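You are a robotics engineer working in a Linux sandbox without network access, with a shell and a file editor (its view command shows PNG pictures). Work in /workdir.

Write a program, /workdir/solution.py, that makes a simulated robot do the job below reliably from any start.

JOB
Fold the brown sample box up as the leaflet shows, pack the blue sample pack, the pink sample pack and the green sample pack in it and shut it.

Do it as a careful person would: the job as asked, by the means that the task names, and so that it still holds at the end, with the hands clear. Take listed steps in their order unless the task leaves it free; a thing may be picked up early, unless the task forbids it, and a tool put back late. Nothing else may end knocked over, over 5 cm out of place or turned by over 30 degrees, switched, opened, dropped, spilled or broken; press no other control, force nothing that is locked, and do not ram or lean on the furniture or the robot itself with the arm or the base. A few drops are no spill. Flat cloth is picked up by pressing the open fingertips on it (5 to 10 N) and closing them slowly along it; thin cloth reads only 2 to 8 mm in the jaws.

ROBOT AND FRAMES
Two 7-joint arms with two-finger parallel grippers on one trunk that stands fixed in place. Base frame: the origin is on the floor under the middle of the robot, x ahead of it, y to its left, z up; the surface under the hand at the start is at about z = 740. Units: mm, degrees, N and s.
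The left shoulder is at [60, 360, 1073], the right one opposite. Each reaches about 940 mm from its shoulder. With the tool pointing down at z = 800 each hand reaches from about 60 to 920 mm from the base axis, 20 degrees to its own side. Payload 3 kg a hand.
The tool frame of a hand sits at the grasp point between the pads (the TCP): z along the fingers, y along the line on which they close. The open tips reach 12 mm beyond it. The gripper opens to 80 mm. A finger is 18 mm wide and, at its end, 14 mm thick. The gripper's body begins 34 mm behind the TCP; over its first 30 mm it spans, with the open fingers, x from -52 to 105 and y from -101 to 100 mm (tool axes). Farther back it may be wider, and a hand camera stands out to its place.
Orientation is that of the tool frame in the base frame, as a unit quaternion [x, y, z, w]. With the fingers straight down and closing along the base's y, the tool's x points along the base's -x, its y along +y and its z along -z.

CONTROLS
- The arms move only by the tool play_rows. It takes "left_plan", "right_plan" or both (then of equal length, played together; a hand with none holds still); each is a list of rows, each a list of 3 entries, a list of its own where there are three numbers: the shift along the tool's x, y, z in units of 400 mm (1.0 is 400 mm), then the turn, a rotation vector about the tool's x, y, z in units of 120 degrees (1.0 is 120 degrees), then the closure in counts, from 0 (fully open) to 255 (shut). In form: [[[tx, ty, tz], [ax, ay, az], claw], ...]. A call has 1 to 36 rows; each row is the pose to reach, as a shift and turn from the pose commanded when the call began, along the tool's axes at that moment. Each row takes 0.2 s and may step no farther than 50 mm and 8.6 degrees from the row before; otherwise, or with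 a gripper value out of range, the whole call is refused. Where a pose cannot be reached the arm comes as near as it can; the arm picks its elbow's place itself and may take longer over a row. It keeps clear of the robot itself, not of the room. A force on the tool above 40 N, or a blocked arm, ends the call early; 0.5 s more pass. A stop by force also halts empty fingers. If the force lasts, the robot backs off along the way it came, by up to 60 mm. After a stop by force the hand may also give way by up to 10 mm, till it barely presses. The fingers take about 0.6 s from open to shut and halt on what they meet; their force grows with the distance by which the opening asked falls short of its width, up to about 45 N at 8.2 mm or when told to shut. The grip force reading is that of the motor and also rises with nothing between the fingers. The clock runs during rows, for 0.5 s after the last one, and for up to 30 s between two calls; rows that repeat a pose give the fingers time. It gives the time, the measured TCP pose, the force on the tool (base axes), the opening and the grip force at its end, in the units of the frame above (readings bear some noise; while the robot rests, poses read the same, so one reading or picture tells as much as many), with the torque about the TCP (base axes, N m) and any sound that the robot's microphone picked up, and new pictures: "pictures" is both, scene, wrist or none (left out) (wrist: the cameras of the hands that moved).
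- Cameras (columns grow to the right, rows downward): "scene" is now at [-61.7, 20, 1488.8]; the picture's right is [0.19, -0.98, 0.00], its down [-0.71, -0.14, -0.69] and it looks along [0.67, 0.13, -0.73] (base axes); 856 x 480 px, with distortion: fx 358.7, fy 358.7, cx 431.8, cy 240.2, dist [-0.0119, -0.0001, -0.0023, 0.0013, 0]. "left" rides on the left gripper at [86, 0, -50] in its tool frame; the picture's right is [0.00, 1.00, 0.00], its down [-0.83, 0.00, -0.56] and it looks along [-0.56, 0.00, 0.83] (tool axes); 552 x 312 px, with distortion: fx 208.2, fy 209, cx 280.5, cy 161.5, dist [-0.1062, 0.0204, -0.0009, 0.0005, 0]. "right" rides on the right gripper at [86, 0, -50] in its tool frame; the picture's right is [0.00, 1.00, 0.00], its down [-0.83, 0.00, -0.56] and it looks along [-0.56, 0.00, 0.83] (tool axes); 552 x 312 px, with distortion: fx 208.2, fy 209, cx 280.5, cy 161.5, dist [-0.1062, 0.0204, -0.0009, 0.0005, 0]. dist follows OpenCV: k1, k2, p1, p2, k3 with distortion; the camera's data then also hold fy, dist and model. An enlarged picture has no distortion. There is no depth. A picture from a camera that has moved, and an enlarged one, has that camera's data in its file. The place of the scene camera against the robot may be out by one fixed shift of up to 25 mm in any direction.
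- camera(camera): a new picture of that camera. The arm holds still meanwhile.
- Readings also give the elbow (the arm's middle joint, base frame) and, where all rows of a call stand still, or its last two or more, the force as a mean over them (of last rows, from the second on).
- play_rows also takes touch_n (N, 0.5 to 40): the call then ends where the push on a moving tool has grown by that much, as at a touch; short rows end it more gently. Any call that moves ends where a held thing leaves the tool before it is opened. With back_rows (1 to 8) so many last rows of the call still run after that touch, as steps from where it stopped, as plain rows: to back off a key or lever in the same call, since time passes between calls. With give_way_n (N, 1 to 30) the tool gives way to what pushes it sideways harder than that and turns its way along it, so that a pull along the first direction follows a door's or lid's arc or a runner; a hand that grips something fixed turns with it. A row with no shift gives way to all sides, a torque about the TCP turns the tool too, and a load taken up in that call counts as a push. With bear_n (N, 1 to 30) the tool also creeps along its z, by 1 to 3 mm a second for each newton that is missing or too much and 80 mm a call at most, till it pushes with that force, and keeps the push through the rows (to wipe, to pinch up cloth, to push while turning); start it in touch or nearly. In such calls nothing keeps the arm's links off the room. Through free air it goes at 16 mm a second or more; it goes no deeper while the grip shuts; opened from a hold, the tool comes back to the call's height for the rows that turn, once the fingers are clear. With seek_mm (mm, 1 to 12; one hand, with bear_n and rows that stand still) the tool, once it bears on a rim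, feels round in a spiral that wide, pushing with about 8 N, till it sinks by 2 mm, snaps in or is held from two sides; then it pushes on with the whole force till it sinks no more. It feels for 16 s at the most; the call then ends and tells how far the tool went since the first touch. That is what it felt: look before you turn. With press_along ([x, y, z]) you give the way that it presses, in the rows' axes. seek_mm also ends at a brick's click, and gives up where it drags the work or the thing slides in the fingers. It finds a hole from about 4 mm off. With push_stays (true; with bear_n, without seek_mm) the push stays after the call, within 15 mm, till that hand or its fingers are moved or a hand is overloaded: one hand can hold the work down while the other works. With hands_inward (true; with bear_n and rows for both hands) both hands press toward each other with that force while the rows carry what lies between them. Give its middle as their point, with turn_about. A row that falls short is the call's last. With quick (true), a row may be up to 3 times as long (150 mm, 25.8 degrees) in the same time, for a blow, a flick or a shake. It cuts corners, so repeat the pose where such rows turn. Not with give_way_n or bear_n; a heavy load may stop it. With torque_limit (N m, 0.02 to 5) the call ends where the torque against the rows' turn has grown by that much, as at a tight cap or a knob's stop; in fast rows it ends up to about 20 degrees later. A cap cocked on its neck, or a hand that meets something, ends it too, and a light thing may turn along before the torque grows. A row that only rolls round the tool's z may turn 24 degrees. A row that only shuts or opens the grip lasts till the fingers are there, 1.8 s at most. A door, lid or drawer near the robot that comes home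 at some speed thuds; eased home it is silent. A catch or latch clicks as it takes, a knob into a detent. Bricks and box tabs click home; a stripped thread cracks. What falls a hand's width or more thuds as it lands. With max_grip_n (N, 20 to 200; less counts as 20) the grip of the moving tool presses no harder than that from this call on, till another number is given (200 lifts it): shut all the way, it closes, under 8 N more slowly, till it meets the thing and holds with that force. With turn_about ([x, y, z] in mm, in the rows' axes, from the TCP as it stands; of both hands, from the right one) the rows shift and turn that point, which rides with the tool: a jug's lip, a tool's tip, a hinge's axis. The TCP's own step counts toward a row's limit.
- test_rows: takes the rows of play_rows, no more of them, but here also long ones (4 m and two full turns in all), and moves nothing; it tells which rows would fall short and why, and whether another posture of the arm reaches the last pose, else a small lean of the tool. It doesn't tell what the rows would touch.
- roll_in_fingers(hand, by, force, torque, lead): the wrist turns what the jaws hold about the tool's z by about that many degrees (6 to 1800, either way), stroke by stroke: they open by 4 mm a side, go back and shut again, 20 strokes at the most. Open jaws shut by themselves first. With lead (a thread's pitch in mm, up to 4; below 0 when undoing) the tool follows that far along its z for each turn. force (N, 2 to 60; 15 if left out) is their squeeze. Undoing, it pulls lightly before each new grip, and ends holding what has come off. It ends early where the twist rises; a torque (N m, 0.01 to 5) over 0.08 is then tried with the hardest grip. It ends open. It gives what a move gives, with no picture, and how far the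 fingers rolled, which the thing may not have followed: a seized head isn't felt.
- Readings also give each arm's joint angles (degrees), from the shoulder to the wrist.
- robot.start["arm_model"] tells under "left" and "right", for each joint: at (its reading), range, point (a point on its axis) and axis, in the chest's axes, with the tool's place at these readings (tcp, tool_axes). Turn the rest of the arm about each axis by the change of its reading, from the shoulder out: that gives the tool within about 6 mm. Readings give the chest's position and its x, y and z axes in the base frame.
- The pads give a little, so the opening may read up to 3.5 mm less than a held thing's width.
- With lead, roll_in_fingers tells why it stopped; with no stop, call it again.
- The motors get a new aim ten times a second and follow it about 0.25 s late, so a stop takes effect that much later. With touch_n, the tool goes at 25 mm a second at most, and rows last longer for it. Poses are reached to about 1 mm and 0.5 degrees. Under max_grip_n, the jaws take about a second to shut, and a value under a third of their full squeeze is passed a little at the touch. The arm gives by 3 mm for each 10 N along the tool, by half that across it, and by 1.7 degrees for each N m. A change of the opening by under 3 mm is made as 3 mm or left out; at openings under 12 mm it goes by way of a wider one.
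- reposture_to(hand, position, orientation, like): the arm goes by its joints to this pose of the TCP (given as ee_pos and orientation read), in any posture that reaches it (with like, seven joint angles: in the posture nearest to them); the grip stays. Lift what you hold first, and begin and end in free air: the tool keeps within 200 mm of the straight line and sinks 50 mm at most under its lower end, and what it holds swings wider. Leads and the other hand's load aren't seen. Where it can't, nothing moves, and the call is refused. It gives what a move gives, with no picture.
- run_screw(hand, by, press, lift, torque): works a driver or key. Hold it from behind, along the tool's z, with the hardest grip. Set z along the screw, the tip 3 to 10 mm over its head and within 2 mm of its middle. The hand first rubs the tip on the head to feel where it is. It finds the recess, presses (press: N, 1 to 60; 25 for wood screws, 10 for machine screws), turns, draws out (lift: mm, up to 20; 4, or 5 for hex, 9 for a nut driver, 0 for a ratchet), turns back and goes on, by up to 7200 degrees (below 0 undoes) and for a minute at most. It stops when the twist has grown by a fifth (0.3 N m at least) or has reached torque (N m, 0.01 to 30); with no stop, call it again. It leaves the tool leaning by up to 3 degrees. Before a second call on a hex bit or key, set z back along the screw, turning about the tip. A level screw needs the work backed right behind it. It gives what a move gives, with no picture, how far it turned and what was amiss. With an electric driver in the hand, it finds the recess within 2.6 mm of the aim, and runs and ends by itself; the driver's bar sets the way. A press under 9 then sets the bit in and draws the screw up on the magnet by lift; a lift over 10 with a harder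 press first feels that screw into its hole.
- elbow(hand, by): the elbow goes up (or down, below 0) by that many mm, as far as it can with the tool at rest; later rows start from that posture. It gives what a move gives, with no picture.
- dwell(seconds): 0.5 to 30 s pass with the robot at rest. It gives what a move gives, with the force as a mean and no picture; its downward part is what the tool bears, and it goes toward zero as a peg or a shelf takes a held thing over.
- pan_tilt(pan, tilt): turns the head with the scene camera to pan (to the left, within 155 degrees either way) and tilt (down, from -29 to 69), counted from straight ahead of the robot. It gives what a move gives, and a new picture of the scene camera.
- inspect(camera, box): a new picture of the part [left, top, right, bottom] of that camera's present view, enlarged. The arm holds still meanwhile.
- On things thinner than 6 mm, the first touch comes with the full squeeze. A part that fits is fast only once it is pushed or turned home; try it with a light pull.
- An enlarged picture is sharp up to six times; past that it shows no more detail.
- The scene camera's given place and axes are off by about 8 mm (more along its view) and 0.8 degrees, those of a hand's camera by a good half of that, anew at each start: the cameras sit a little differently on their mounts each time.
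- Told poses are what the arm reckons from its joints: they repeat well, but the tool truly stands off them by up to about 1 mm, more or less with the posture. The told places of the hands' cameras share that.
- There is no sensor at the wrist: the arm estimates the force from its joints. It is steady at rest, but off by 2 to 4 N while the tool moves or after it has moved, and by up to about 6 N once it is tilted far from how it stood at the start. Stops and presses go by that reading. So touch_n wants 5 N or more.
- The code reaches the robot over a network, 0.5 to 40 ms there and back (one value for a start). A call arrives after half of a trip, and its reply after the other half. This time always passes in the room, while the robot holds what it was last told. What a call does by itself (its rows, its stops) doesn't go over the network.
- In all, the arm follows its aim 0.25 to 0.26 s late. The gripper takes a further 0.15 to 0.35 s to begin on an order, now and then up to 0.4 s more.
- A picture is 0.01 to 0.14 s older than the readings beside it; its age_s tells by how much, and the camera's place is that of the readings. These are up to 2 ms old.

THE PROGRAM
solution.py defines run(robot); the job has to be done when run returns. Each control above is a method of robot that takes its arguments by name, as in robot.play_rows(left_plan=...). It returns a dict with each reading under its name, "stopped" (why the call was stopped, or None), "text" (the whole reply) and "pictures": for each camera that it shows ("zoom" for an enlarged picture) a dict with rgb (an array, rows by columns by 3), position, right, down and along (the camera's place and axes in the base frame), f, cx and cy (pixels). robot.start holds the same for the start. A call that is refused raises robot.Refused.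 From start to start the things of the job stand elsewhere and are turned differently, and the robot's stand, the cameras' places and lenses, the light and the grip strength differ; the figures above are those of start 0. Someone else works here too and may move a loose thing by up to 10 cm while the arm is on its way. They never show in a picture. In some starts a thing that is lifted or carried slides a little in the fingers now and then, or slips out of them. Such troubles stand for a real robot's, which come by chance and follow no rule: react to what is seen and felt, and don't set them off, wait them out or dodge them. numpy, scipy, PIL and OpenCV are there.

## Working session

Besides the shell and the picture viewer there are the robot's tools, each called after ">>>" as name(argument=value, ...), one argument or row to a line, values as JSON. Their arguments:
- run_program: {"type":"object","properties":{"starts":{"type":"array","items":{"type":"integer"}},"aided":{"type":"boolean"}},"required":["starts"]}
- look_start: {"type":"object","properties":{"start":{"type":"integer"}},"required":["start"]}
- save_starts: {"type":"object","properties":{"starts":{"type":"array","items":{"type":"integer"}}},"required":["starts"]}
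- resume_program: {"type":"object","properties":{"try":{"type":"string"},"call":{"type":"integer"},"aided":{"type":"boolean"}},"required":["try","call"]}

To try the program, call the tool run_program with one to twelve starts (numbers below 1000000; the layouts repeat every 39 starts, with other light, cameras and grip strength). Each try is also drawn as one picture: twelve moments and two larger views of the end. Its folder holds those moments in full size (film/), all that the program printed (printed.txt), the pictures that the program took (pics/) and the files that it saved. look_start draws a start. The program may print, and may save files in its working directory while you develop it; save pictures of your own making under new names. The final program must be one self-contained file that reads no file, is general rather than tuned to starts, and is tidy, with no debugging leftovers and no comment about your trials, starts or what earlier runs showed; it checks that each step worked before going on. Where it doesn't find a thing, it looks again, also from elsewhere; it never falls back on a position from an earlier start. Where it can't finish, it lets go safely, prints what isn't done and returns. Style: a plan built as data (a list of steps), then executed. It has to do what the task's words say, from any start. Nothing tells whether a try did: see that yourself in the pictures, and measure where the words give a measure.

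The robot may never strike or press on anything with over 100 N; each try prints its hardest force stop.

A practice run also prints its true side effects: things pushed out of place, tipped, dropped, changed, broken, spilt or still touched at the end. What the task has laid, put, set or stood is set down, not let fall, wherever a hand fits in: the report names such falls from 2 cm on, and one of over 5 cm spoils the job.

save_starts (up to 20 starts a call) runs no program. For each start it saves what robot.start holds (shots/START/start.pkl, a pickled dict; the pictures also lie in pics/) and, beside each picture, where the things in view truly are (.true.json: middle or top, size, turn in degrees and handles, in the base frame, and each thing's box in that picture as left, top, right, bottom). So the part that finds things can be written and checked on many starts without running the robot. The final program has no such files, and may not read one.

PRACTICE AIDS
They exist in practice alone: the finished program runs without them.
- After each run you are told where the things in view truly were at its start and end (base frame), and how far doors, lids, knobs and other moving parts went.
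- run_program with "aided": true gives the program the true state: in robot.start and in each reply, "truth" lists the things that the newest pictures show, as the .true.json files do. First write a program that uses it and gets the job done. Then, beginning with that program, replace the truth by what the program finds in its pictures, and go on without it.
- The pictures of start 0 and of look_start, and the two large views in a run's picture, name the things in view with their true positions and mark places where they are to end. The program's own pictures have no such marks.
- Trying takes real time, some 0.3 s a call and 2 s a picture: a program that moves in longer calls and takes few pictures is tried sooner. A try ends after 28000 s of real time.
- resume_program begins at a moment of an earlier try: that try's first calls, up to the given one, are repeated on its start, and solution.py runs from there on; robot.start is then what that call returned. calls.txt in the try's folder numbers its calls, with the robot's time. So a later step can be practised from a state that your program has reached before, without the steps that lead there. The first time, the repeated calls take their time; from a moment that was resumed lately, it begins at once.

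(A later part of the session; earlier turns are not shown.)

```bash
cd /workdir && cat src/c_job.py | sed -n 1,420p
```

```text
# ------------------------------------------------------------------- reach, and poses at a pack

def reach(hand, point):
    return np.linalg.norm(point[:2] - SHOULDER[hand])


def within_reach(hand, pose):
    """Goes by the wrist, which stands about 205 mm behind the TCP."""
    return reach(hand, pose.p - pose.R[:, 2] * 205) < 770


def in_upright_reach(point, margin=0):
    return UPRIGHT_REACH[0] + margin < reach('left', point) < UPRIGHT_REACH[1] - margin


def footprint(frame, length=PACK[0], width=PACK[1]):
    return frame.to_base([(a * length / 2, b * width / 2, 0) for a in (-1, 1) for b in (-1, 1)])


def jaws_round(pack):
    """The footprint of jaws that stand open 8 mm to either side of the pack."""
    return footprint(pack, 2 * HALF_PAD, PACK[1] + 2 * (8 + FINGER))


def grasp(pack, gap):
    camera = 1 if abs(wrap(pack.yaw - 80)) < 90 else -1
    return pack.tool(vec(0, 0, pack.underside + GRIP_HEIGHT), -UP, vec(camera, 0, 0), gap)


# ------------------------------------------------------------------------- poses at the box

def pressing(box, spot, camera, lean=(0, 0), angle=0, height=CARD):
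    """Shut fingers standing on the card at spot, the hand leaning toward lean by angle."""
    c, s = heading(angle)
    R = axes(-UP * c - vec(*lean, 0) * s, vec(*camera, 0))
    corners = np.array([R @ vec(a * HALF_PAD, b * FINGER, TIP) for a in (-1, 1) for b in (-1, 1)])
    lowest = corners[corners[:, 2] < corners[:, 2].min() + 0.5].mean(0)
    return Pose(box.to_base(vec(*spot, height) - lowest), box.R @ R, 0)


def across(box, point, lean, gap, camera, x=0):
    """Jaws that close in the box's y-z plane, their tips round point (y, z), leaning to the lid's end."""
    c, s = heading(lean)
    return box.tool(vec(x, *point), vec(0, -s, -c), vec(camera, 0, 0), gap)


def poking(box, point, lean, camera, corner):
    """Shut fingers with one long edge of their tips (corner: 1 front, -1 back) at point (y, z)."""
    c, s = heading(lean)
    front = vec(0, -c, s)
    return box.tool(vec(0, *point) - front * corner * HALF_PAD, vec(0, -s, -c), front * camera)


def on_lid(wall, lid, along, out=CARD / 2):
    """(y, z) on the lid's outer face, for these angles of the back wall and the lid."""
    return (vec(END_Y, CARD / 2) + WALL * heading(wall) + along * heading(wall + lid)
            + out * heading(wall + lid - 90))


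def on_flap(lid, flap, along, out=CARD / 2):
    return on_lid(90, lid, LID, 0) + along * heading(90 + lid + flap) + out * heading(lid + flap)


def on_inner_wall(wall, roll, along):
    """(y, z) on the inner wall's outer face, its two upper creases being bent by roll each."""
    reach = (WALL * heading(wall) + WALL_TOP * heading(wall + roll) + along * heading(wall + 2 * roll)
             + CARD / 2 * heading(wall + 2 * roll - 90))
    return vec(-END_Y - reach[0], CARD / 2 + reach[1])


# A panel that is swung up by the lifter while the other hand holds the card down at spot, leaning
# away by slant.  The lifter cants toward side so that one corner of its tips leads, and leans
# outward as the panel rises (lean: angles of the panel, leans at them).
Crease = namedtuple('Crease', 'lifter hinge outward length side cant lean spot away slant')
NEAR_LEAN, FAR_LEAN = ((40, 90), (0, 20)), ((70, 130), (0, 12))
LEFTWARD, RIGHTWARD = (0, -1), (0, 1)
CREASES = {
    'near wing': Crease('left', (WING_X, 210), (1, 0), WING, LEFTWARD, 12, NEAR_LEAN, (-45, 272), RIGHTWARD, 16),
    'far wing': Crease('right', (-WING_X, 252), (-1, 0), WING, RIGHTWARD, 12, FAR_LEAN, (40, 210), LEFTWARD, 16),
    'flap': Crease('right', (0, END_Y + WALL + LID), (0, 1), FLAP, (1, 0), 10, ((40, 90), (0, 15)),
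                   (0, 180), LEFTWARD, 12),
    'front wall': Crease('left', (0, -END_Y), (0, -1), WALL + WALL_TOP + INNER_WALL, (1, 0), 12, NEAR_LEAN,
                         (0, 35), RIGHTWARD, 0),
}


def panel(side, name):
    return ('near ' if side > 0 else 'far ') + name


def facing_side(box):
    return 1 if box.R[0, 0] < 0 else -1


def side_crease(box, side):
    """How a side wall is raised where the blank lies, with each hand keeping to its own side."""
    facing, outward = side == facing_side(box), box.R[:, 0] * side
    lifter = 'left' if outward[1] > (-0.05 if facing else 0.05) else 'right'
    left = np.sign(box.R[1, 1])
    own = left if lifter == 'left' else -left
    shift = left * np.clip(reach('left', box.origin) - 700, 0, 35)
    spot = (-35 * side, shift - 20 * own)
    slant = np.clip((reach(other(lifter), box.to_base((*spot, 0))) - 735) / 2.8, 16, 30)
    return Crease(lifter, (side * SIDE_X, shift + 20 * own), (side, 0), WALL, (0, own), 12,
                  NEAR_LEAN if facing else FAR_LEAN, spot, (0, -own), slant)


def holding(box, crease, wall=0):
    """A spot on the lid rises with the angle of the back wall."""
    camera = np.negative(crease.outward) if crease.slant else (-1, 0)
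    rise = (crease.spot[1] - END_Y) * (heading(wall) - heading(0))
    return pressing(box, crease.spot, camera, crease.away, crease.slant).moved(box.R @ vec(0, *rise))


class Swing:
    """Poses of a fingertip's corner in the plane in which a panel swings about its crease."""

    def __init__(self, box, crease):
        self.box, self.crease = box, crease
        self.hinge, self.out = vec(*crease.hinge, CARD / 2), vec(*crease.outward, 0)

    def at(self, point, lean=0):
        R = axes(-UP, self.out)
        side = np.sign(R[:, 1] @ vec(*self.crease.side, 0))
        R = turn(np.cross(UP, self.out), lean) @ R @ turn(UP, side * 20) @ turn((1, 0, 0), side * self.crease.cant)
        corner = self.hinge + self.out * point[0] + UP * point[1]
        return Pose(self.box.to_base(corner - R @ vec(-HALF_PAD, side * FINGER, TIP)), self.box.R @ R, 0)

    def under(self, angle, short=0):
        """The point of the panel's outer face that lies short of its free edge by so much."""
        return (self.crease.length - short) * heading(angle) + CARD / 2 * heading(angle - 90)

    def pressed(self, arms):
        """How far the panel holds the lifter back from its aim; a mm is about 2.5 N."""
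        return arms.given(self.crease.lifter) @ self.box.R @ self.out

    def pushing(self, angle, bite):
        lean, depth = np.interp(angle, *self.crease.lean), 13
        if angle > 90 - lean:
            return self.at(self.under(angle, depth) + bite * heading(angle + 90), lean)
        point = self.under(angle) - vec(bite, 0) - depth * heading(90 - lean)
        return self.at((point[0], max(point[1], 1.5)), lean)


# ---------------------------------------------------------------------------------- the job

class Job:
    def __init__(self, robot):
        self.arms = Arms(robot)
        self.eyes = Eyes(self.arms)
        self.station = self.berth = None       # where the box is folded, and where it is packed
        self.trouble = ''                      # what went wrong in the last attempt

    # ---- common moves

    def look_round(self):
        for hand in HANDS:
            self.arms.settle(hand)
        self.eyes.survey()
        self.choose_station()

    def withdraw(self):
        with suppress(Trouble):
            self.arms.let_go()

    def approach(self, goals, height=110):
        """Brings the hands to the box and makes sure that it still is where it was seen."""
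        self.arms.travel(goals, height)
        if not self.eyes.box_in_place():
            raise Trouble('the box has been moved')

    def hold_down(self, hand, pose, force):
        free, self.arms.holder = self.arms.force(hand), hand
        self.arms.go(hand, pose.raised(-force / 3), step=4)
        self.arms.bear(hand, force, free)

    # ---- making room

    def choose_station(self):
        """Within easy reach, with room for the hands behind the box and for the packs to its left."""
        edge, y, (xs, ys) = self.eyes.edge, min(-40, self.eyes.left - 345), self.eyes.obstacles.T
        behind = xs[(ys > y - 330) & (ys < y + 80)].min(initial=MAP_X.max())
        self.station = Frame(np.clip(min(570, behind - 255), edge + 80, edge + 190), y, 180)
        self.berth = Frame(max(self.station.x, edge + 115), y, 180)

    def blank_route(self):
        """Places of the blank on its way; one that lies the wrong way round swings over the front edge."""
        box, route = self.eyes.box, []
        if abs(wrap(box.yaw - 180)) > 75:
            yaws = sweep(wrap(box.yaw), 180, 90)
            route = [Frame(self.eyes.edge + 125, min(box.y, -200), yaw) for yaw in yaws]
        return route + [self.station]

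    def work_zone(self):
        outline = [(s * x, y, 0) for s in (-1, 1) for x, y in ((140, -137), (90, -184), (140, 265), (80, 322))]
        stops = [self.eyes.box] + self.blank_route()
        points = [a.toward(b, k).to_base(outline) for a, b in zip(stops, stops[1:]) for k in np.linspace(0, 1, 6)]
        points.append(self.station.to_base([(40, -205, 0), (-40, -205, 0), (155, -145, 0), (-155, -145, 0)]))
        return np.concatenate(points)

    def packs_in_the_way(self, margin=8):
        zone = self.work_zone()
        return [c for c, pack in self.eyes.packs.items() if clearance(footprint(pack), zone) < margin]

    def free_spot(self, colour):
        """The nearest place for this pack outside the work zone where all packs can still be gripped."""
        def cost(spot):
            return np.linalg.norm(spot.origin - eyes.packs[colour].origin) + 80 * (spot.yaw == 0)

        eyes, zone = self.eyes, self.work_zone()
        others = [pack for c, pack in eyes.packs.items() if c != colour]
        spots = [Pack(x, y, yaw) for yaw in (0, 90) for x in np.arange(eyes.edge + 45, eyes.edge + 350, 15)
                 for y in np.arange(self.station.y + 170, eyes.left - 40, 12)]
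        for spot in sorted(spots, key=cost):
            if (in_upright_reach(spot.origin, 25) and clearance(footprint(spot), zone) > 14
                    and all(clearance(a(spot), b(pack)) > 6 for pack in others
                            for a, b in ((footprint, footprint), (jaws_round, footprint), (footprint, jaws_round)))):
                return spot
        raise Trouble(f'there is no free place for the {colour} pack')

    def lay_aside(self, colour):
        spot = self.free_spot(colour)
        self.pick(colour)
        self.put(colour, spot)

    def clear_packs(self):
        self.lay_aside(min(self.packs_in_the_way(), key=lambda c: reach('left', self.eyes.packs[c].origin)))

    def first_side_in_reach(self):
        box = self.eyes.box
        crease = side_crease(box, facing_side(box))
        return ('out of reach' not in self.trouble
                and within_reach(other(crease.lifter), holding(box, crease))
                and within_reach(crease.lifter, Swing(box, crease).at((crease.length, 0)))
                and within_reach(crease.lifter, Swing(box, crease).pushing(142, 2)))

    def drag_blank(self):
        """Shut fingers press lightly on the flat blank and take it along, though not all the way."""
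        arms, box = self.arms, self.eyes.box
        way = vec(max(self.station.x, self.eyes.edge + 150), self.station.y, TABLE) - box.origin
        way *= min(105 / np.linalg.norm(way), 1.5)
        start = pressing(Frame(*(box.origin - way / 4)[:2], 0), (0, 0), RIGHT_OF_ROBOT)
        self.approach({'right': start.raised(8)})
        self.hold_down('right', start, 5)
        arms.go('right', arms.aim['right'].moved(way), step=3, bear_n=5)
        arms.go('right', start.moved(way).raised(25), step=8)

    def slide_box(self, route):
        """Takes the box by a raised side wall and slides it along the route."""
        def pinch(place, gap):
            wall = vec(side * heading(angle)[0], 0, heading(angle)[1])
            return place.tool(vec(side * SIDE_X, 0, CARD / 2) + wall * 26, -wall, vec(0, camera, 0), gap)

        arms, place = self.arms, self.eyes.box
        side = max((1, -1), key=lambda s: self.eyes.angles[panel(s, 'side')] + 10 * s)
        angle, camera = self.eyes.angles[panel(side, 'side')], 0
        for goal in route:
            best = np.sign(place.toward(goal, 0.5).R[:2, 1] @ RIGHT_OF_ROBOT)
            if best != camera:
                if camera:
                    arms.grip('right', 30)
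                    arms.go('right', arms.aim['right'].raised(40))
                come = arms.travel if camera else self.approach
                camera = best
                come({'right': pinch(place, 30).raised(40)}, 80)
                arms.go('right', pinch(place, 30), step=15)
                arms.grip('right', 0)
            arms.go('right', *[pinch(place.toward(goal, s), 0).raised(1) for s in np.linspace(0, 1, 15)[1:]], step=15)
            place = goal
        arms.grip('right', 30)
        arms.go('right', arms.aim['right'].raised(50))

    # ---- folding

    def holder_arc(self, crease):
        """The way on which the holder lays the raised lid on the table; the tray tips up meanwhile."""
        return [holding(self.eyes.box, crease, wall).raised(6) for wall in sweep(54, 0, 6)]

    def close_in(self, crease, pose):
        """Brings the holder just over its spot, and the lifter to pose."""
        holder = self.arms.holder = other(crease.lifter)
        if crease.spot[1] > END_Y:
            arc = self.holder_arc(crease)
            self.approach({holder: arc[0]})
            self.arms.go(holder, *arc, step=15)
            self.arms.travel({crease.lifter: pose})
        else:
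            self.approach({holder: holding(self.eyes.box, crease).raised(6), crease.lifter: pose})

    def raise_edge(self, swing, top, attempt):
        """Holds the card down, presses a fingertip's corner against the panel's cut edge and lifts it."""
        def felt_level(point, height):
            """How much higher than thought a surface lies that the fingertip has come to rest on."""
            return arms.measured(lifter).p[2] - swing.at((point, height - CARD / 2)).p[2]

        arms, crease = self.arms, swing.crease
        lifter, holder, hold, start = crease.lifter, other(crease.lifter), holding(swing.box, crease), crease.length + 6
        overhang = self.eyes.edge - swing.box.to_base(swing.hinge + swing.out * crease.length)[0]
        self.close_in(crease, swing.at((start, 4)))
        free = arms.force(holder)
        if abs(overhang) < 18:
            # By the table's edge the fingertip has to pass just over the table: it feels the card's height.
            spot = crease.length - 34
            arms.go(lifter, *[swing.at(point) for point in ((start, 18), (spot, 18), (spot, 4))], step=20)
            arms.go(lifter, swing.at((spot, -0.5)), step=3)
            swing.hinge[2] += felt_level(spot, CARD)
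            arms.go(lifter, *[swing.at(point) for point in ((spot, 18), (start, 18), (start, 4))], step=20)
        low = -CARD / 2 + (-1.5 if overhang >= 18 else 0.5 if overhang > -18 else -2)
        arms.move({holder: [hold.raised(-7)], lifter: [swing.at((start, low))]}, step=3)
        arms.bear(holder, 23, free)
        if overhang <= -18:
            # On the table it slides along just touching.
            swing.hinge[2] += felt_level(start, 0)
            arms.go(lifter, *[swing.at((start - way, -CARD / 2 - 0.7)) for way in (0, 2, 4, 6)])
            low = -CARD / 2 - 0.7 - np.clip(felt_level(start, 0) - 0.3, 0, 1.5)
        for bite in range(4, 15, 2):
            arms.go(lifter, swing.at((crease.length - bite, low)), step=2)
            if swing.pressed(arms) > 3.6:
                break
        if swing.pressed(arms) < 2:
            raise Trouble('the fingertip has missed the edge')
        swing.hinge += swing.out * (swing.pressed(arms) + 0.7 - bite)
        # Until the crease gives way, too light a press slips and too hard a one rides over the edge.
        # The arm is stiffer when it pulls toward the robot.
        press = (4.8 if (swing.box.R @ swing.out)[0] > 0.5 else 6.8) + (0, 0, 1, -1)[attempt % 4]
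        arms.go(lifter, *[swing.at(swing.under(a, np.interp(a, (18, 33), (press, 7)))
                                   + vec(0, low + CARD / 2 + min(a / 3, 2))) for a in sweep(3, top, 3)])

    def crease(self, name, top, dwell, attempt):
        """Bends a panel over to the angle top, from where it springs back part of the way."""
        arms, box, angle = self.arms, self.eyes.box, self.eyes.angles[name]
        crease = CREASES.get(name) or side_crease(box, 1 if name == 'near side' else -1)
        lifter, holder, swing, hold = crease.lifter, other(crease.lifter), Swing(box, crease), holding(box, crease)
        first = max(15, angle - 12)
        if angle < 18:
            self.raise_edge(swing, 60, attempt)
            if swing.pressed(arms) < 1.2:
                raise Trouble('the fingertip has slipped off the edge')
            height = swing.under(first)[1]
            arms.go(lifter, swing.at(swing.under(45) + vec(10, 4)), swing.at((crease.length + 8, height)),
                    swing.at((crease.length + 5, 1.5)), step=10)
        else:
            self.close_in(crease, swing.pushing(first, -6))
            self.hold_down(holder, hold, 22)
        arms.go(lifter, *[swing.pushing(a, np.interp(a, (60, 120), (6, 2))) for a in sweep(first, top, 5)])
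        arms.wait(dwell)
        back = [swing.pushing(a, 0) for a in np.linspace(top, top * 0.5, 6)]
        arms.go(lifter, *back, back[-1].raised(50))
        if crease.spot[1] > END_Y:
            arms.go(lifter, arms.aim[lifter].moved(box.R @ vec(*np.negative(crease.away), 1) * 80))
            arms.park(lifter)
            arms.go(holder, *self.holder_arc(crease)[::-1], step=15)
        else:
            arms.go(holder, hold.raised(70))

    def fold_ears(self, end, enough):
        """Pinches each ear of the front (end -1) or back (1) and rolls it in about its crease."""
        def pinch(side, angle, gap, up=0):
            c, s = heading(self.eyes.angles[panel(side, 'side')] + 3)
            wall, inward = vec(side * c, 0, s), vec(-side * s, 0, c)
            ear = vec(0, end, 0) * heading(angle)[0] + inward * heading(angle)[1]
            return box.tool(vec(side * SIDE_X, end * EAR_Y, CARD / 2) + wall * (26 + up) + ear * 30, -wall, ear, gap)

        arms, box, hand = self.arms, self.eyes.box, 'left' if end < 0 else 'right'
        hold = pressing(box, (0, 190 if end < 0 else -160), (0, -end), (0, -end), 10)
        ears = {side: self.eyes.angles[panel(side, 'front ear' if end < 0 else 'back ear')] for side in (-1, 1)}
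        for k, side in enumerate(side for side in ears if ears[side] < enough):
            start = ears[side]
            if k == 0:
                self.approach({other(hand): hold.raised(6), hand: pinch(side, start, 30, 35)})
                self.hold_down(other(hand), hold, 20)
                arms.go(hand, pinch(side, start, 30), step=15)
            else:
                arms.travel({hand: pinch(side, start, 30)}, 90)
            arms.grip(hand, 0)
            arms.go(hand, *[pinch(side, a, 0) for a in sweep(start, 150, 7.9)[1:]])
            arms.wait(4)
            arms.go(hand, *[pinch(side, a, 0) for a in sweep(150, 90, 7.9)[1:]])
            arms.go(hand, *[pinch(side, 90, 20)] * 3, pinch(side, 90, 20, 50))
        arms.go(other(hand), hold.raised(70))

    def press_back_ears(self, enough):
        """Pushes the back ears further in, so that they stay clear of the back wall."""
        def push(side, angle, off=0):
            c, s = heading(angle)
            point = (vec(side * SIDE_X, EAR_Y) + 40 * vec(-side * s, c) + (CARD / 2 + off) * vec(side * c, s)
                     + vec(-side * FINGER, HALF_PAD))
            return box.tool(vec(*point, 25), -UP, vec(0, 1, 0))

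        arms, box = self.arms, self.eyes.box
        hold = pressing(box, (0, -55), (0, -1), (0, -1), 10)
        ears = {side: self.eyes.angles[panel(side, 'back ear')] for side in (-1, 1)}
        for k, side in enumerate(side for side in ears if ears[side] < enough):
            start = push(side, ears[side], 10)
            if k == 0:
                self.approach({'left': hold.raised(6), 'right': start.raised(35)})
                self.hold_down('left', hold, 20)
            arms.travel({'right': start}, 80)
            arms.go('right', *[push(side, a) for a in sweep(ears[side], 163, 5)])
            arms.go('right', *[push(side, a) for a in sweep(160, 70, 10)])
        arms.move({'left': [hold.raised(80)], 'right': [arms.aim['right'].raised(60)]})

    def lift_front_wall(self, attempt):
        arms, box = self.arms, self.eyes.box
        self.raise_edge(Swing(box, CREASES['front wall']), 66, attempt)
        arms.go('left', arms.aim['left'].moved(box.R @ vec(0, -75, 5)), step=15)
        arms.go('right', arms.aim['right'].raised(85))

    def roll_front_wall(self):
        """The leading finger raises the front wall and rolls the inner wall over; the palm seats its tabs."""
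        def jaws(point, lean, gap, share=0):
            """Point lies at the leading (share 1) or trailing (-1) pad, or between them."""
            return across(box, point - share * gap / 2 * heading(lean), -lean, gap, 1, x=-45)

        def leading_back(point, lean):
            return jaws(point - FINGER * heading(lean), lean, 44, 1)

        def side_grip(gap, down=0):
```

```bash
cd /workdir && cat src/c_job.py | sed -n 420,860p
```

```text
        def side_grip(gap, down=0):
            c, s = heading(87)
            wall = vec(c, 0, s)
            return box.tool(vec(SIDE_X, 50, CARD / 2) + wall * (24 - down),
                            -wall * heading(15)[0] - vec(0, heading(15)[1], 0), vec(0, 1, 0), gap)

        arms, box, angles = self.arms, self.eyes.box, self.eyes.angles
        start, rolled = min(angles['front wall'], 60), angles['wall top'] + angles['inner wall']
        over_the_top = [jaws(on_inner_wall(91, roll, 36), 20, 44, 1) for roll in (38, 43, 47)]
        if rolled < 22:
            path = [leading_back(on_inner_wall(start, 0, INNER_WALL) - vec(14, 12), 0)]
            path += [leading_back(on_inner_wall(a, 0, INNER_WALL) - vec(0, 12), 0) for a in sweep(start, 60, 10)]
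            course = [(68, 3, 5), (78, 5, 10), (91, 7, 20)] + [(92, roll, 20) for roll in (12, 17, 22, 27, 33)]
            path += [leading_back(on_inner_wall(wall, roll, 37 + roll / 5), lean) for wall, roll, lean in course]
            path += over_the_top
        elif rolled < 75:
            course = np.linspace((start - 14, rolled / 2, 22), (92, 33, 42), 9)
            path = [leading_back(on_inner_wall(*point), 20) for point in course] + over_the_top
        else:
            outer_face = [vec(-END_Y - 2, 0) + 41 * heading(180 - a) for a in sweep(start - 14, 90, 8)]
            path = [jaws(point, 20, 70, -1) for point in outer_face]
            path += [jaws(outer_face[-1], 20, gap, -1) for gap in (62, 53, 44, 44)]
        path += [jaws(vec(-83.5, z), lean, gap, -1) for z, lean, gap in (
            (35, 17, 44), (33, 13, 44), (31, 10, 41), (28, 7, 37), (26, 5, 33), (24, 2, 29), (23, 0, 25),
            (22, 0, 21), (21, 0, 17), (21, 0, 13))]
        self.approach({'right': side_grip(30).raised(40), 'left': path[0].raised(50)}, 150)
        arms.move({'right': [side_grip(30)], 'left': path[:1]}, step=15)
        arms.grip('right', 0)
        free, arms.holder = arms.force('left'), 'right'
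        arms.go('right', side_grip(0, 3))
        arms.go('left', *path[1:], step=8)
        # Where the tabs scrape on the floor, a firm squeeze lifts them.  After that the jaws only
        # guide the inner wall: squeezed, it could not slide down.
        upright = partial(jaws, vec(-78.3, 20), 0)
        arms.go('left', *[upright(8.5)] * 4)
        for _ in range(4):
            if arms.width('left') < 10.3:
                break
            for gap in (0, 20, 8.5):
                arms.go('left', *[upright(gap)] * 4)
        clicks = arms.clicks
        arms.go('left', jaws(vec(-78.3, 4), 0, 8.5), step=4)
        arms.bear('left', 26, free)
        for _ in range(2):
            if arms.clicks < clicks + 2:
                arms.go('left', *[arms.aim['left']] * 18, bear_n=30)
        arms.go('left', *[arms.aim['left'].opened(16)] * 18, bear_n=30)
        arms.go('left', arms.aim['left'].raised(17), step=3)
        arms.grip('left', 40)
        arms.go('left', arms.aim['left'].raised(65), step=15)
        arms.grip('right', 30)
        arms.go('right', arms.aim['right'].moved(box.R @ vec(0, 40, 70)))

    def seat_front_wall(self):
        arms, box = self.arms, self.eyes.box
        top = across(box, (-EAR_Y, WALL + CARD), 0, 0, 1, x=-10)
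        self.approach({'left': top.raised(10)})
        self.hold_down('left', top, 27)
        arms.go('left', top.raised(25), step=5)

    def raise_back_wall(self):
        """The tray is tipped a little, so that a finger gets under the flap's edge and swings the lid up."""
        def pinch(tip, gap, up=0):
            point = vec(-END_Y, 0) + 3.4 * heading(tip) + (28 + up) * heading(tip + 90)
            return across(box, point, -tip, gap, -1)

        def finger(angle, overlap, tip=0):
            """The camera has to be on top, which takes the wrist near the end of its range."""
            edge = vec(-END_Y, 0) + 2 * END_Y * heading(tip) + (WALL + LID + FLAP) * heading(angle)
            pose = poking(box, edge - overlap * heading(max(angle, 50)), 40, 1, 1)
            return pose._replace(R=pose.R @ turn(UP, -13))

        arms, box = self.arms, self.eyes.box
        aside = box.R @ vec(0, 70, 0)
        self.approach({'left': pinch(0, 30).raised(40), 'right': finger(8, 36, 10).moved(aside)})
        arms.go('left', pinch(0, 30), step=15)
        arms.grip('left', 0)
        arms.holder = 'left'
        arms.go('left', pinch(10, 0, 1))
        arms.go('right', finger(8, 36, 10), step=10)
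        # The finger draws back as it lifts: pushed edgewise, the lid would buckle at its own crease.
        course = ((11, 35, 10), (14, 31, 6), (17, 27, 3), (20, 23, 0))
        arms.move({'left': [pinch(tip, 0, tip / 10) for _, _, tip in course],
                   'right': [finger(*c) for c in course]}, step=8)
        arms.go('right', *[finger(a, np.interp(a, (20, 50), (23, 16))) for a in sweep(25, 93, 5)], step=20)
        arms.wait(3)
        arms.go('right', *[finger(a, 16) for a in sweep(88, 25, 9)], finger(25, 16).moved(aside), step=30)
        arms.grip('left', 30)
        arms.go('left', pinch(0, 30, 60))

    def level_tray(self):
        """Takes the tipped tray by its front wall and sets it down."""
        def pinch(tip, gap, up=0):
            point = vec(END_Y, 0) + (END_Y + EAR_Y) * heading(180 - tip) + (28 + up) * heading(90 - tip)
            return across(self.eyes.box, point, tip, gap, -1)

        arms, tip = self.arms, self.eyes.angles['floor']
        self.approach({'left': pinch(tip, 36, 40)})
        arms.go('left', pinch(tip, 36), step=15)
        arms.grip('left', 0)
        arms.go('left', *[pinch(a, 0) for a in sweep(tip, 6, 4)])
        arms.feel('left', pinch(0, 0, -8), 6)
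        arms.grip('left', 30)
        arms.go('left', pinch(0, 30, 60))

    # ---- packing

    def obstacles(self, colour, height):
        """The panels and the other packs that rise more than so far over this pack's underside."""
        eyes = self.eyes
        bodies = solids(placed_panels(eyes.box, eyes.angles))
        bodies += [pack.corners() for c, pack in eyes.packs.items() if c != colour]
        return [body for body in bodies if body[:, 2].max() > TABLE + eyes.packs[colour].underside + height]

    def room_for_jaws(self, colour, shift=0):
        """Further up, where the walls can meet them, the fingers are thicker than at their tips."""
        jaws = jaws_round(self.eyes.packs[colour]) + shift
        return min([np.inf] + [clearance(jaws, body) - thicker for height, thicker in ((GRIP_HEIGHT, 0), (35, 12))
                               for body in self.obstacles(colour, height)])

    def drag_pack(self, colour, shift):
        """A fingertip rests lightly on the pack and takes it along; the hand leans where it has to."""
        arms, pack = self.arms, self.eyes.packs[colour]
        camera, lean, angle = (-1, 0), (0, 0), 0
        if not in_upright_reach(pack.origin):
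            too_far = np.sign(reach('left', pack.origin) - np.mean(UPRIGHT_REACH))
            lean = unit(SHOULDER['left'] - pack.origin[:2]) * too_far
            camera, angle = -lean, 35
        touch = pressing(Frame(pack.x, pack.y, 0), 6 * unit(shift)[:2], camera, lean, angle, pack.underside + PACK[2])
        arms.travel({'left': touch.raised(10)})
        if not arms.feel('left', touch.raised(-4), 5):
            raise Trouble(f'the {colour} pack is not where it was seen')
        arms.go('left', arms.aim['left'].raised(-1.5))
        arms.go('left', arms.aim['left'].moved(shift), step=5)
        arms.go('left', arms.aim['left'].raised(10), step=4)
        arms.go('left', arms.aim['left'].raised(50))

    def draw_clear(self, colour):
        """Drags the pack by the shortest free way to where an upright hand has room to grip it."""
        def shifts(step, turn_by):
            around = (vec(*heading(a), 0) * way for way in range(15, 300, step) for a in range(0, 360, turn_by))
            return [shift for shift in around if self.eyes.on_table(pack.origin + shift, 45)]

        def free(a, b, margin):
            swept = np.concatenate([footprint(pack) + a + (b - a) * share for share in (0.2, 1)])
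            return all(clearance(swept, body) > min(room, margin) - 1 for body, room in bodies)

        pack = self.eyes.packs[colour]
        bodies = [(body, clearance(footprint(pack), body)) for body in self.obstacles(colour, 1)]
        goals = [shift for shift in shifts(10, 10)
                 if in_upright_reach(pack.origin + shift, 30) and self.room_for_jaws(colour, shift) > 4]
        straight = (goal for goal in goals if free(0, goal, 4))
        corners = (shift for shift in shifts(30, 15)[::-1]
                   if reach('left', pack.origin + shift) < reach('left', pack.origin) and free(0, shift, 10)
                   and any(free(shift, goal, 10) for goal in goals[::3]))
        shift = next(chain(straight, corners), None)
        if shift is None:
            raise Trouble(f'the {colour} pack is hemmed in')
        self.drag_pack(colour, shift)
        self.arms.park()
        self.eyes.look()

    def hover_over(self, colour):
        """Comes down over the pack, and follows it if it is moved meanwhile."""
        pack, height = self.eyes.packs[colour], 70
        for _ in range(6):
            self.arms.travel({'left': grasp(pack, 60).raised(height)}, 0)
            last, pack = pack, self.eyes.pack_below('left', colour)
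            steady = np.linalg.norm(pack.origin - last.origin) < (15 if height == 70 else 5)
            if steady and height < 70:
                return pack
            height = 45 if steady else 70
        raise Trouble(f'the {colour} pack does not keep still')

    def pick(self, colour):
        for _ in range(3):
            if not in_upright_reach(self.eyes.packs[colour].origin):
                self.draw_clear(colour)
        arms, pack = self.arms, self.hover_over(colour)
        if self.room_for_jaws(colour) < -1:
            self.draw_clear(colour)
            pack = self.hover_over(colour)
        pose = grasp(pack, np.clip(50 + 2 * self.room_for_jaws(colour), 48, 62))
        arms.go('left', pose.raised(45), pose.raised(18), step=20)
        if arms.feel('left', pose, 8):
            raise Trouble(f'the fingers met something beside the {colour} pack')
        arms.grip('left', 0, max_grip_n=25)
        self.check_grip(colour)

    def check_grip(self, colour):
        if abs(self.arms.width('left') - PACK[1]) > 6:
            raise Trouble(f'the {colour} pack is not in the fingers')

    def carry(self, goal, sag):
        """Takes the held pack to above goal, just over the other packs and, near the box, over its walls."""
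        tray, poses = self.eyes.box.to_base([(x, y, 0) for x in (-140, 140) for y in (-85, 320)]), []
        for pose in self.arms.crossing('left', goal, goal.p[2], 16):
            height = sag + np.interp(clearance(pose.p[None], tray), (62, 100), (WALL + 13, PACK[2] + 8))
            poses.append(pose._replace(p=vec(*pose.p[:2], TABLE + height + GRIP_HEIGHT + TIP)))
        self.arms.go('left', *poses)

    def lower(self, colour, place):
        """Brings the held pack down at place; tells whether it got there.  One that leant is pressed level."""
        arms, pose, sag = self.arms, grasp(place, 0), self.eyes.packs[colour].underside
        self.carry(pose, sag)
        self.check_grip(colour)
        held = self.eyes.pack_in_hand('left', colour)
        pose = pose.moved(-pose.R[:, 0] * (pose.R[:, 0] @ (held.origin - arms.measured('left').p)))
        arms.go('left', pose._replace(p=vec(*pose.p[:2], arms.aim['left'].p[2])))
        arms.feel('left', pose.raised(-2), 7)
        if sag > 2 * CARD and (arms.measured('left').p - pose.p)[2] > 5:
            arms.feel('left', pose.raised(-2), 14)
        return (arms.measured('left').p - pose.p)[2] < 14

    def put(self, colour, place):
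        """Sets the held pack down at place or, if something is in the way there, back where it was."""
        arms, arrived = self.arms, self.lower(colour, place)
        if not arrived:
            self.lower(colour, self.eyes.packs[colour])
        arms.grip('left', PACK[1] + 4.5, max_grip_n=200)
        arms.go('left', arms.aim['left'].raised(25), step=8)
        arms.go('left', arms.aim['left'].raised(45))
        if not arrived:
            raise Trouble(f'the {colour} pack met something on its way down')

    def pack(self, colour, x):
        self.pick(colour)
        box = self.eyes.box
        self.put(colour, Pack(*box.to_base((x, 4, 0))[:2], box.yaw + 90, CARD))

    def push_packs_over(self):
        """Slides the first two packs toward the far side, which leaves room for the third."""
        def finger(x):
            return box.tool(vec(x + HALF_PAD, y, 9), -UP, vec(1, 0, 0))

        box = self.eyes.box
        x, y, _ = self.place_of('pink')
        self.approach({'left': finger(x + PACK[1] / 2 + 7).raised(55)})
        if self.arms.feel('left', finger(x + PACK[1] / 2 + 7), 8):
            raise Trouble('the fingers met something beside the pink pack')
        self.arms.go('left', finger(2), step=5)
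        self.arms.go('left', finger(9), finger(9).raised(70), step=20)

    def packs_under_the_wings(self):
        return [colour for colour in COLOURS if abs(self.place_of(colour)[0]) > 56]

    def centre_pack(self):
        colour = max(COLOURS, key=lambda c: abs(self.place_of(c)[0]))
        x = self.place_of(colour)[0]
        self.drag_pack(colour, self.eyes.box.R @ vec(np.sign(x) * 48 - x, 0, 0))

    # ---- shutting

    def shut_lid(self):
        """The right hand swings the lid over while the left one guides the flap in."""
        def push(wall, lid, lean, along):
            return poking(box, on_lid(wall, lid, along), lean, -1, 1 if wall + lid < 180 - lean else -1)

        def straddle(lid, gap=60):
            """One finger behind the back wall, the other one on the lid."""
            behind = vec(END_Y + 1, 39)
            offset, along = on_lid(90, lid, 0) - behind, heading(90 + lid)
            reach_on = -offset @ along + np.sqrt((offset @ along) ** 2 - offset @ offset + gap ** 2)
            chord = offset + reach_on * along
            return across(box, behind + chord / 2, np.degrees(np.arctan2(chord[1], -chord[0])), gap, -1)

        def spread(along, lean, gap):
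            """The leading finger keeps the lid bent over while the other one passes above the crease."""
            return across(box, on_lid(90, 48, along) + (FINGER + gap / 2) * heading(-lean), lean, gap, -1)

        def guide(lid, flap, out=CARD / 2):
            return poking(box, on_flap(lid, flap, 23, out), -20, 1, -1)

        arms, box, wall, bent = self.arms, self.eyes.box, self.eyes.angles['back wall'], self.eyes.angles['lid']
        if bent < 30:
            swing = [push(a, 0, 40, 130) for a in sweep(max(wall - 18, 5), 90, 10)]
            swing += [push(90, lid, 45, 130 - lid) for lid in (10, 20, 30)]
        else:
            # A lid that is bent already is pushed low down, or its wings would catch on the ears.
            swing = [push(a, bent + 6, 46, 32) for a in sweep(wall, 90, 8)]
        hold = poking(box, (-83, 51), -40, 1, -0.6)
        self.approach({'left': hold.raised(8), 'right': swing[0].moved(box.R @ vec(0, 40, 0))}, 220)
        self.hold_down('left', hold.raised(1), 10)
        arms.go('right', *swing, push(90, 45, 45, 85), step=25)
        arms.go('right', across(box, on_lid(90, 45, 75), 45, 0, -1))
        course = ((89, 36, 30), (89, 28, 60), (80, 28, 76), (66, 28, 76), (66, 38, 76), (66, 45, 70))
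        arms.go('right', *[spread(*c) for c in course], straddle(50), step=10)
        arms.go('left', hold.raised(10), poking(box, (-130, 75), -40, 1, -1), poking(box, (-130, 190), -20, 1, -1))
        arms.go('left', guide(50, 55, 20), guide(50, 62), step=20)
        course = ((55, 75), (62, 88), (68, 99), (74, 100), (79, 99))
        arms.move({'left': [guide(*c) for c in course], 'right': [straddle(c[0]) for c in course]}, step=6)
        arms.go('right', straddle(82), straddle(85), step=4)
        arms.go('left', poking(box, (-120, 90), -20, 1, -1))
        arms.go('right', *[straddle(lid) for lid in (90, 93, 96)], step=4)
        arms.park('left')
        off = straddle(92)
        arms.go('right', off.moved(-off.R[:, 2] * 8), off.moved(-off.R[:, 2] * 80), step=8)

    # ---- checks

    def folded(self, least, *names):
        return all(self.eyes.angles[name] >= least for name in names)

    def is_shut(self):
        return self.eyes.angles['back wall'] + self.eyes.angles['lid'] > 175

    def place_of(self, colour):
        return self.eyes.box.to_local(self.eyes.packs[colour].origin)

    def off_the_tray(self, colour):
        return clearance(footprint(self.eyes.packs[colour]), footprint(self.eyes.box, 2 * SIDE_X, 2 * END_Y)) > 12

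    def packed(self, colour, most):
        """The pack lies square in the tray, on the near side of those packed before it and short of x = most."""
        least = max([-75] + [self.place_of(c)[0] + PACK[1] - 7 for c in COLOURS[:COLOURS.index(colour)]])
        (x, y, _), askew = self.place_of(colour), wrap(self.eyes.packs[colour].yaw - self.eyes.box.yaw - 90, 180)
        return least < x < most and abs(y - 4) < 17 and abs(askew) < 12


# --------------------------------------------------------------------------------- the plan

# A step is done when its check holds; act(attempt) is tried until then, at most tries times.  Its
# shapes are angles at which it may leave panels; those that all of them name are measured after it.
# Its needs are steps that set right whatever has been disturbed since.
Step = namedtuple('Step', 'what act check shapes tries needs', defaults=[(), 4, ()])

LATCHED = {'front wall': 90, 'wall top': 87, 'inner wall': 93, 'near side': 89, 'far side': 89,
           'near front ear': 90, 'far front ear': 90}
RESTING = [{'floor': 0, 'back wall': 35}, {'floor': 32, 'back wall': 0}]    # on its floor, or on its lid
PART_ROLLED = [{'front wall': 50, 'wall top': 41, 'inner wall': bend} for bend in (0, 63)]
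LID_SHAPES = [{'back wall': wall, 'lid': lid, 'flap': flap}
              for wall, lid, flap in ((88, 93, 87), (48, 40, 58), (46, 22, 54))]


def make_plan(job):
    eyes = job.eyes

    def fold(what, act, names, usual, least):
        return Step(what, act, partial(job.folded, least, *names), [dict.fromkeys(names, usual)], 5)

    def crease(name, top, usual, least, dwell=4):
        def act(attempt):
            job.crease(name, top + min(4 * attempt, 11) * (eyes.angles[name] > 0.8 * usual), dwell, attempt)
        return fold(f'fold the {name} up', act, [name], usual, least)._replace(tries=8)

    def lid_crease(name, top, usual, least, dwell=4):
        return crease(name, top, usual, least, dwell)._replace(shapes=[{**rest, name: usual} for rest in RESTING])

    def pack(colour, x, most, *needs):
        aside = Step(f'take the {colour} pack out again', lambda k: job.lay_aside(colour),
                     partial(job.off_the_tray, colour))
        return Step(f'pack the {colour} pack', lambda k: job.pack(colour, x), partial(job.packed, colour, most),
                    tries=8, needs=(aside, *needs))

    def clear(margin):
        return Step('clear the packs off the work place', lambda k: job.clear_packs(),
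                    lambda: not job.packs_in_the_way(margin), tries=10)

    def slide(what, route, distance, angle):
        return Step(what, lambda k: job.slide_box(route()), lambda: eyes.box.near(route()[-1], distance, angle),
                    needs=(level,))

    def needing(needs, *steps):
        return [step._replace(needs=(*needs, *step.needs)) for step in steps]

    first, second = (panel(side * facing_side(eyes.box), 'side') for side in (1, -1))
    front_ears, back_ears = ([panel(side, f'{end} ear') for side in (1, -1)] for end in ('front', 'back'))
    level = Step('set the tray down', lambda k: job.level_tray(), lambda: not job.folded(10, 'floor'), RESTING)
    blue = pack('blue', -36, -29)
    room = Step('make room for the green pack', lambda k: job.push_packs_over(), lambda: job.place_of('pink')[0] < -14)
    nearer = Step('bring the blank within reach', lambda k: job.drag_blank(), job.first_side_in_reach, tries=6)
    return [
        clear(8),
        *needing([clear(0), nearer], crease(first, 142, 78, 70)),
        *needing([clear(0)], slide('lay the blank square', job.blank_route, 10, 2.5)),
        *needing(
            [clear(-5), slide('put the blank back', job.blank_route, 30, 6)],
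            crease(second, 142, 78, 70),
            fold('fold the front ears in', lambda k: job.fold_ears(-1, 68), front_ears, 80, 68),
            fold('fold the back ears in', lambda k: job.fold_ears(1, 60), back_ears, 80, 60),
            fold('lift the front wall', job.lift_front_wall, ['front wall'], 21, 14),
            Step('roll the inner wall over', lambda k: job.roll_front_wall(), partial(job.folded, 80, 'front wall'),
                 [LATCHED, *PART_ROLLED]),
            Step('click the tabs in', lambda k: job.seat_front_wall(), lambda: job.arms.clicks >= 2, tries=2),
            fold('press the back ears in', lambda k: job.press_back_ears(84), back_ears, 88, 84),
            fold('raise the back wall', lambda k: job.raise_back_wall(), ['back wall'], 36, 25),
            lid_crease('near wing', 161, 89, 84),
            lid_crease('far wing', 160, 89, 84),
            lid_crease('flap', 102, 54, 45, 0.5)),
        level,
        slide('set the tray well on the table', lambda: [job.berth], 15, 4),
        *needing(
            [slide('put the tray back', lambda: [job.berth], 30, 6)],
            blue,
            pack('pink', 26, 40, blue),
            room,
            pack('green', 42, 75, room),
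            Step('leave room for the wings', lambda k: job.centre_pack(), lambda: not job.packs_under_the_wings()),
            Step('shut the lid', lambda k: job.shut_lid(), job.is_shut, LID_SHAPES, 6)),
    ]


def carry_out(job, step):
    for attempt in range(step.tries):
        if step.check():
            return True
        for need in step.needs:
            carry_out(job, need)
        try:
            step.act(attempt)
            job.arms.park()
            job.trouble = ''
        except Trouble as trouble:
            job.trouble = str(trouble)
            print(f'{step.what}: {trouble}')
            job.arms.let_go()
        job.eyes.look(step.shapes)
    return step.check()


def run(robot):
    job = Job(robot)
    try:
        job.look_round()
    except Trouble as trouble:
        print(f'Nothing is done: {trouble}')
        job.withdraw()
        return
    plan = make_plan(job)
    try:
        while plan and carry_out(job, plan[0]):
            plan.pop(0)
    except Trouble as trouble:
        print(trouble)
        job.withdraw()
    if plan:
        print('Not done:', '; '.join(step.what for step in plan))
```

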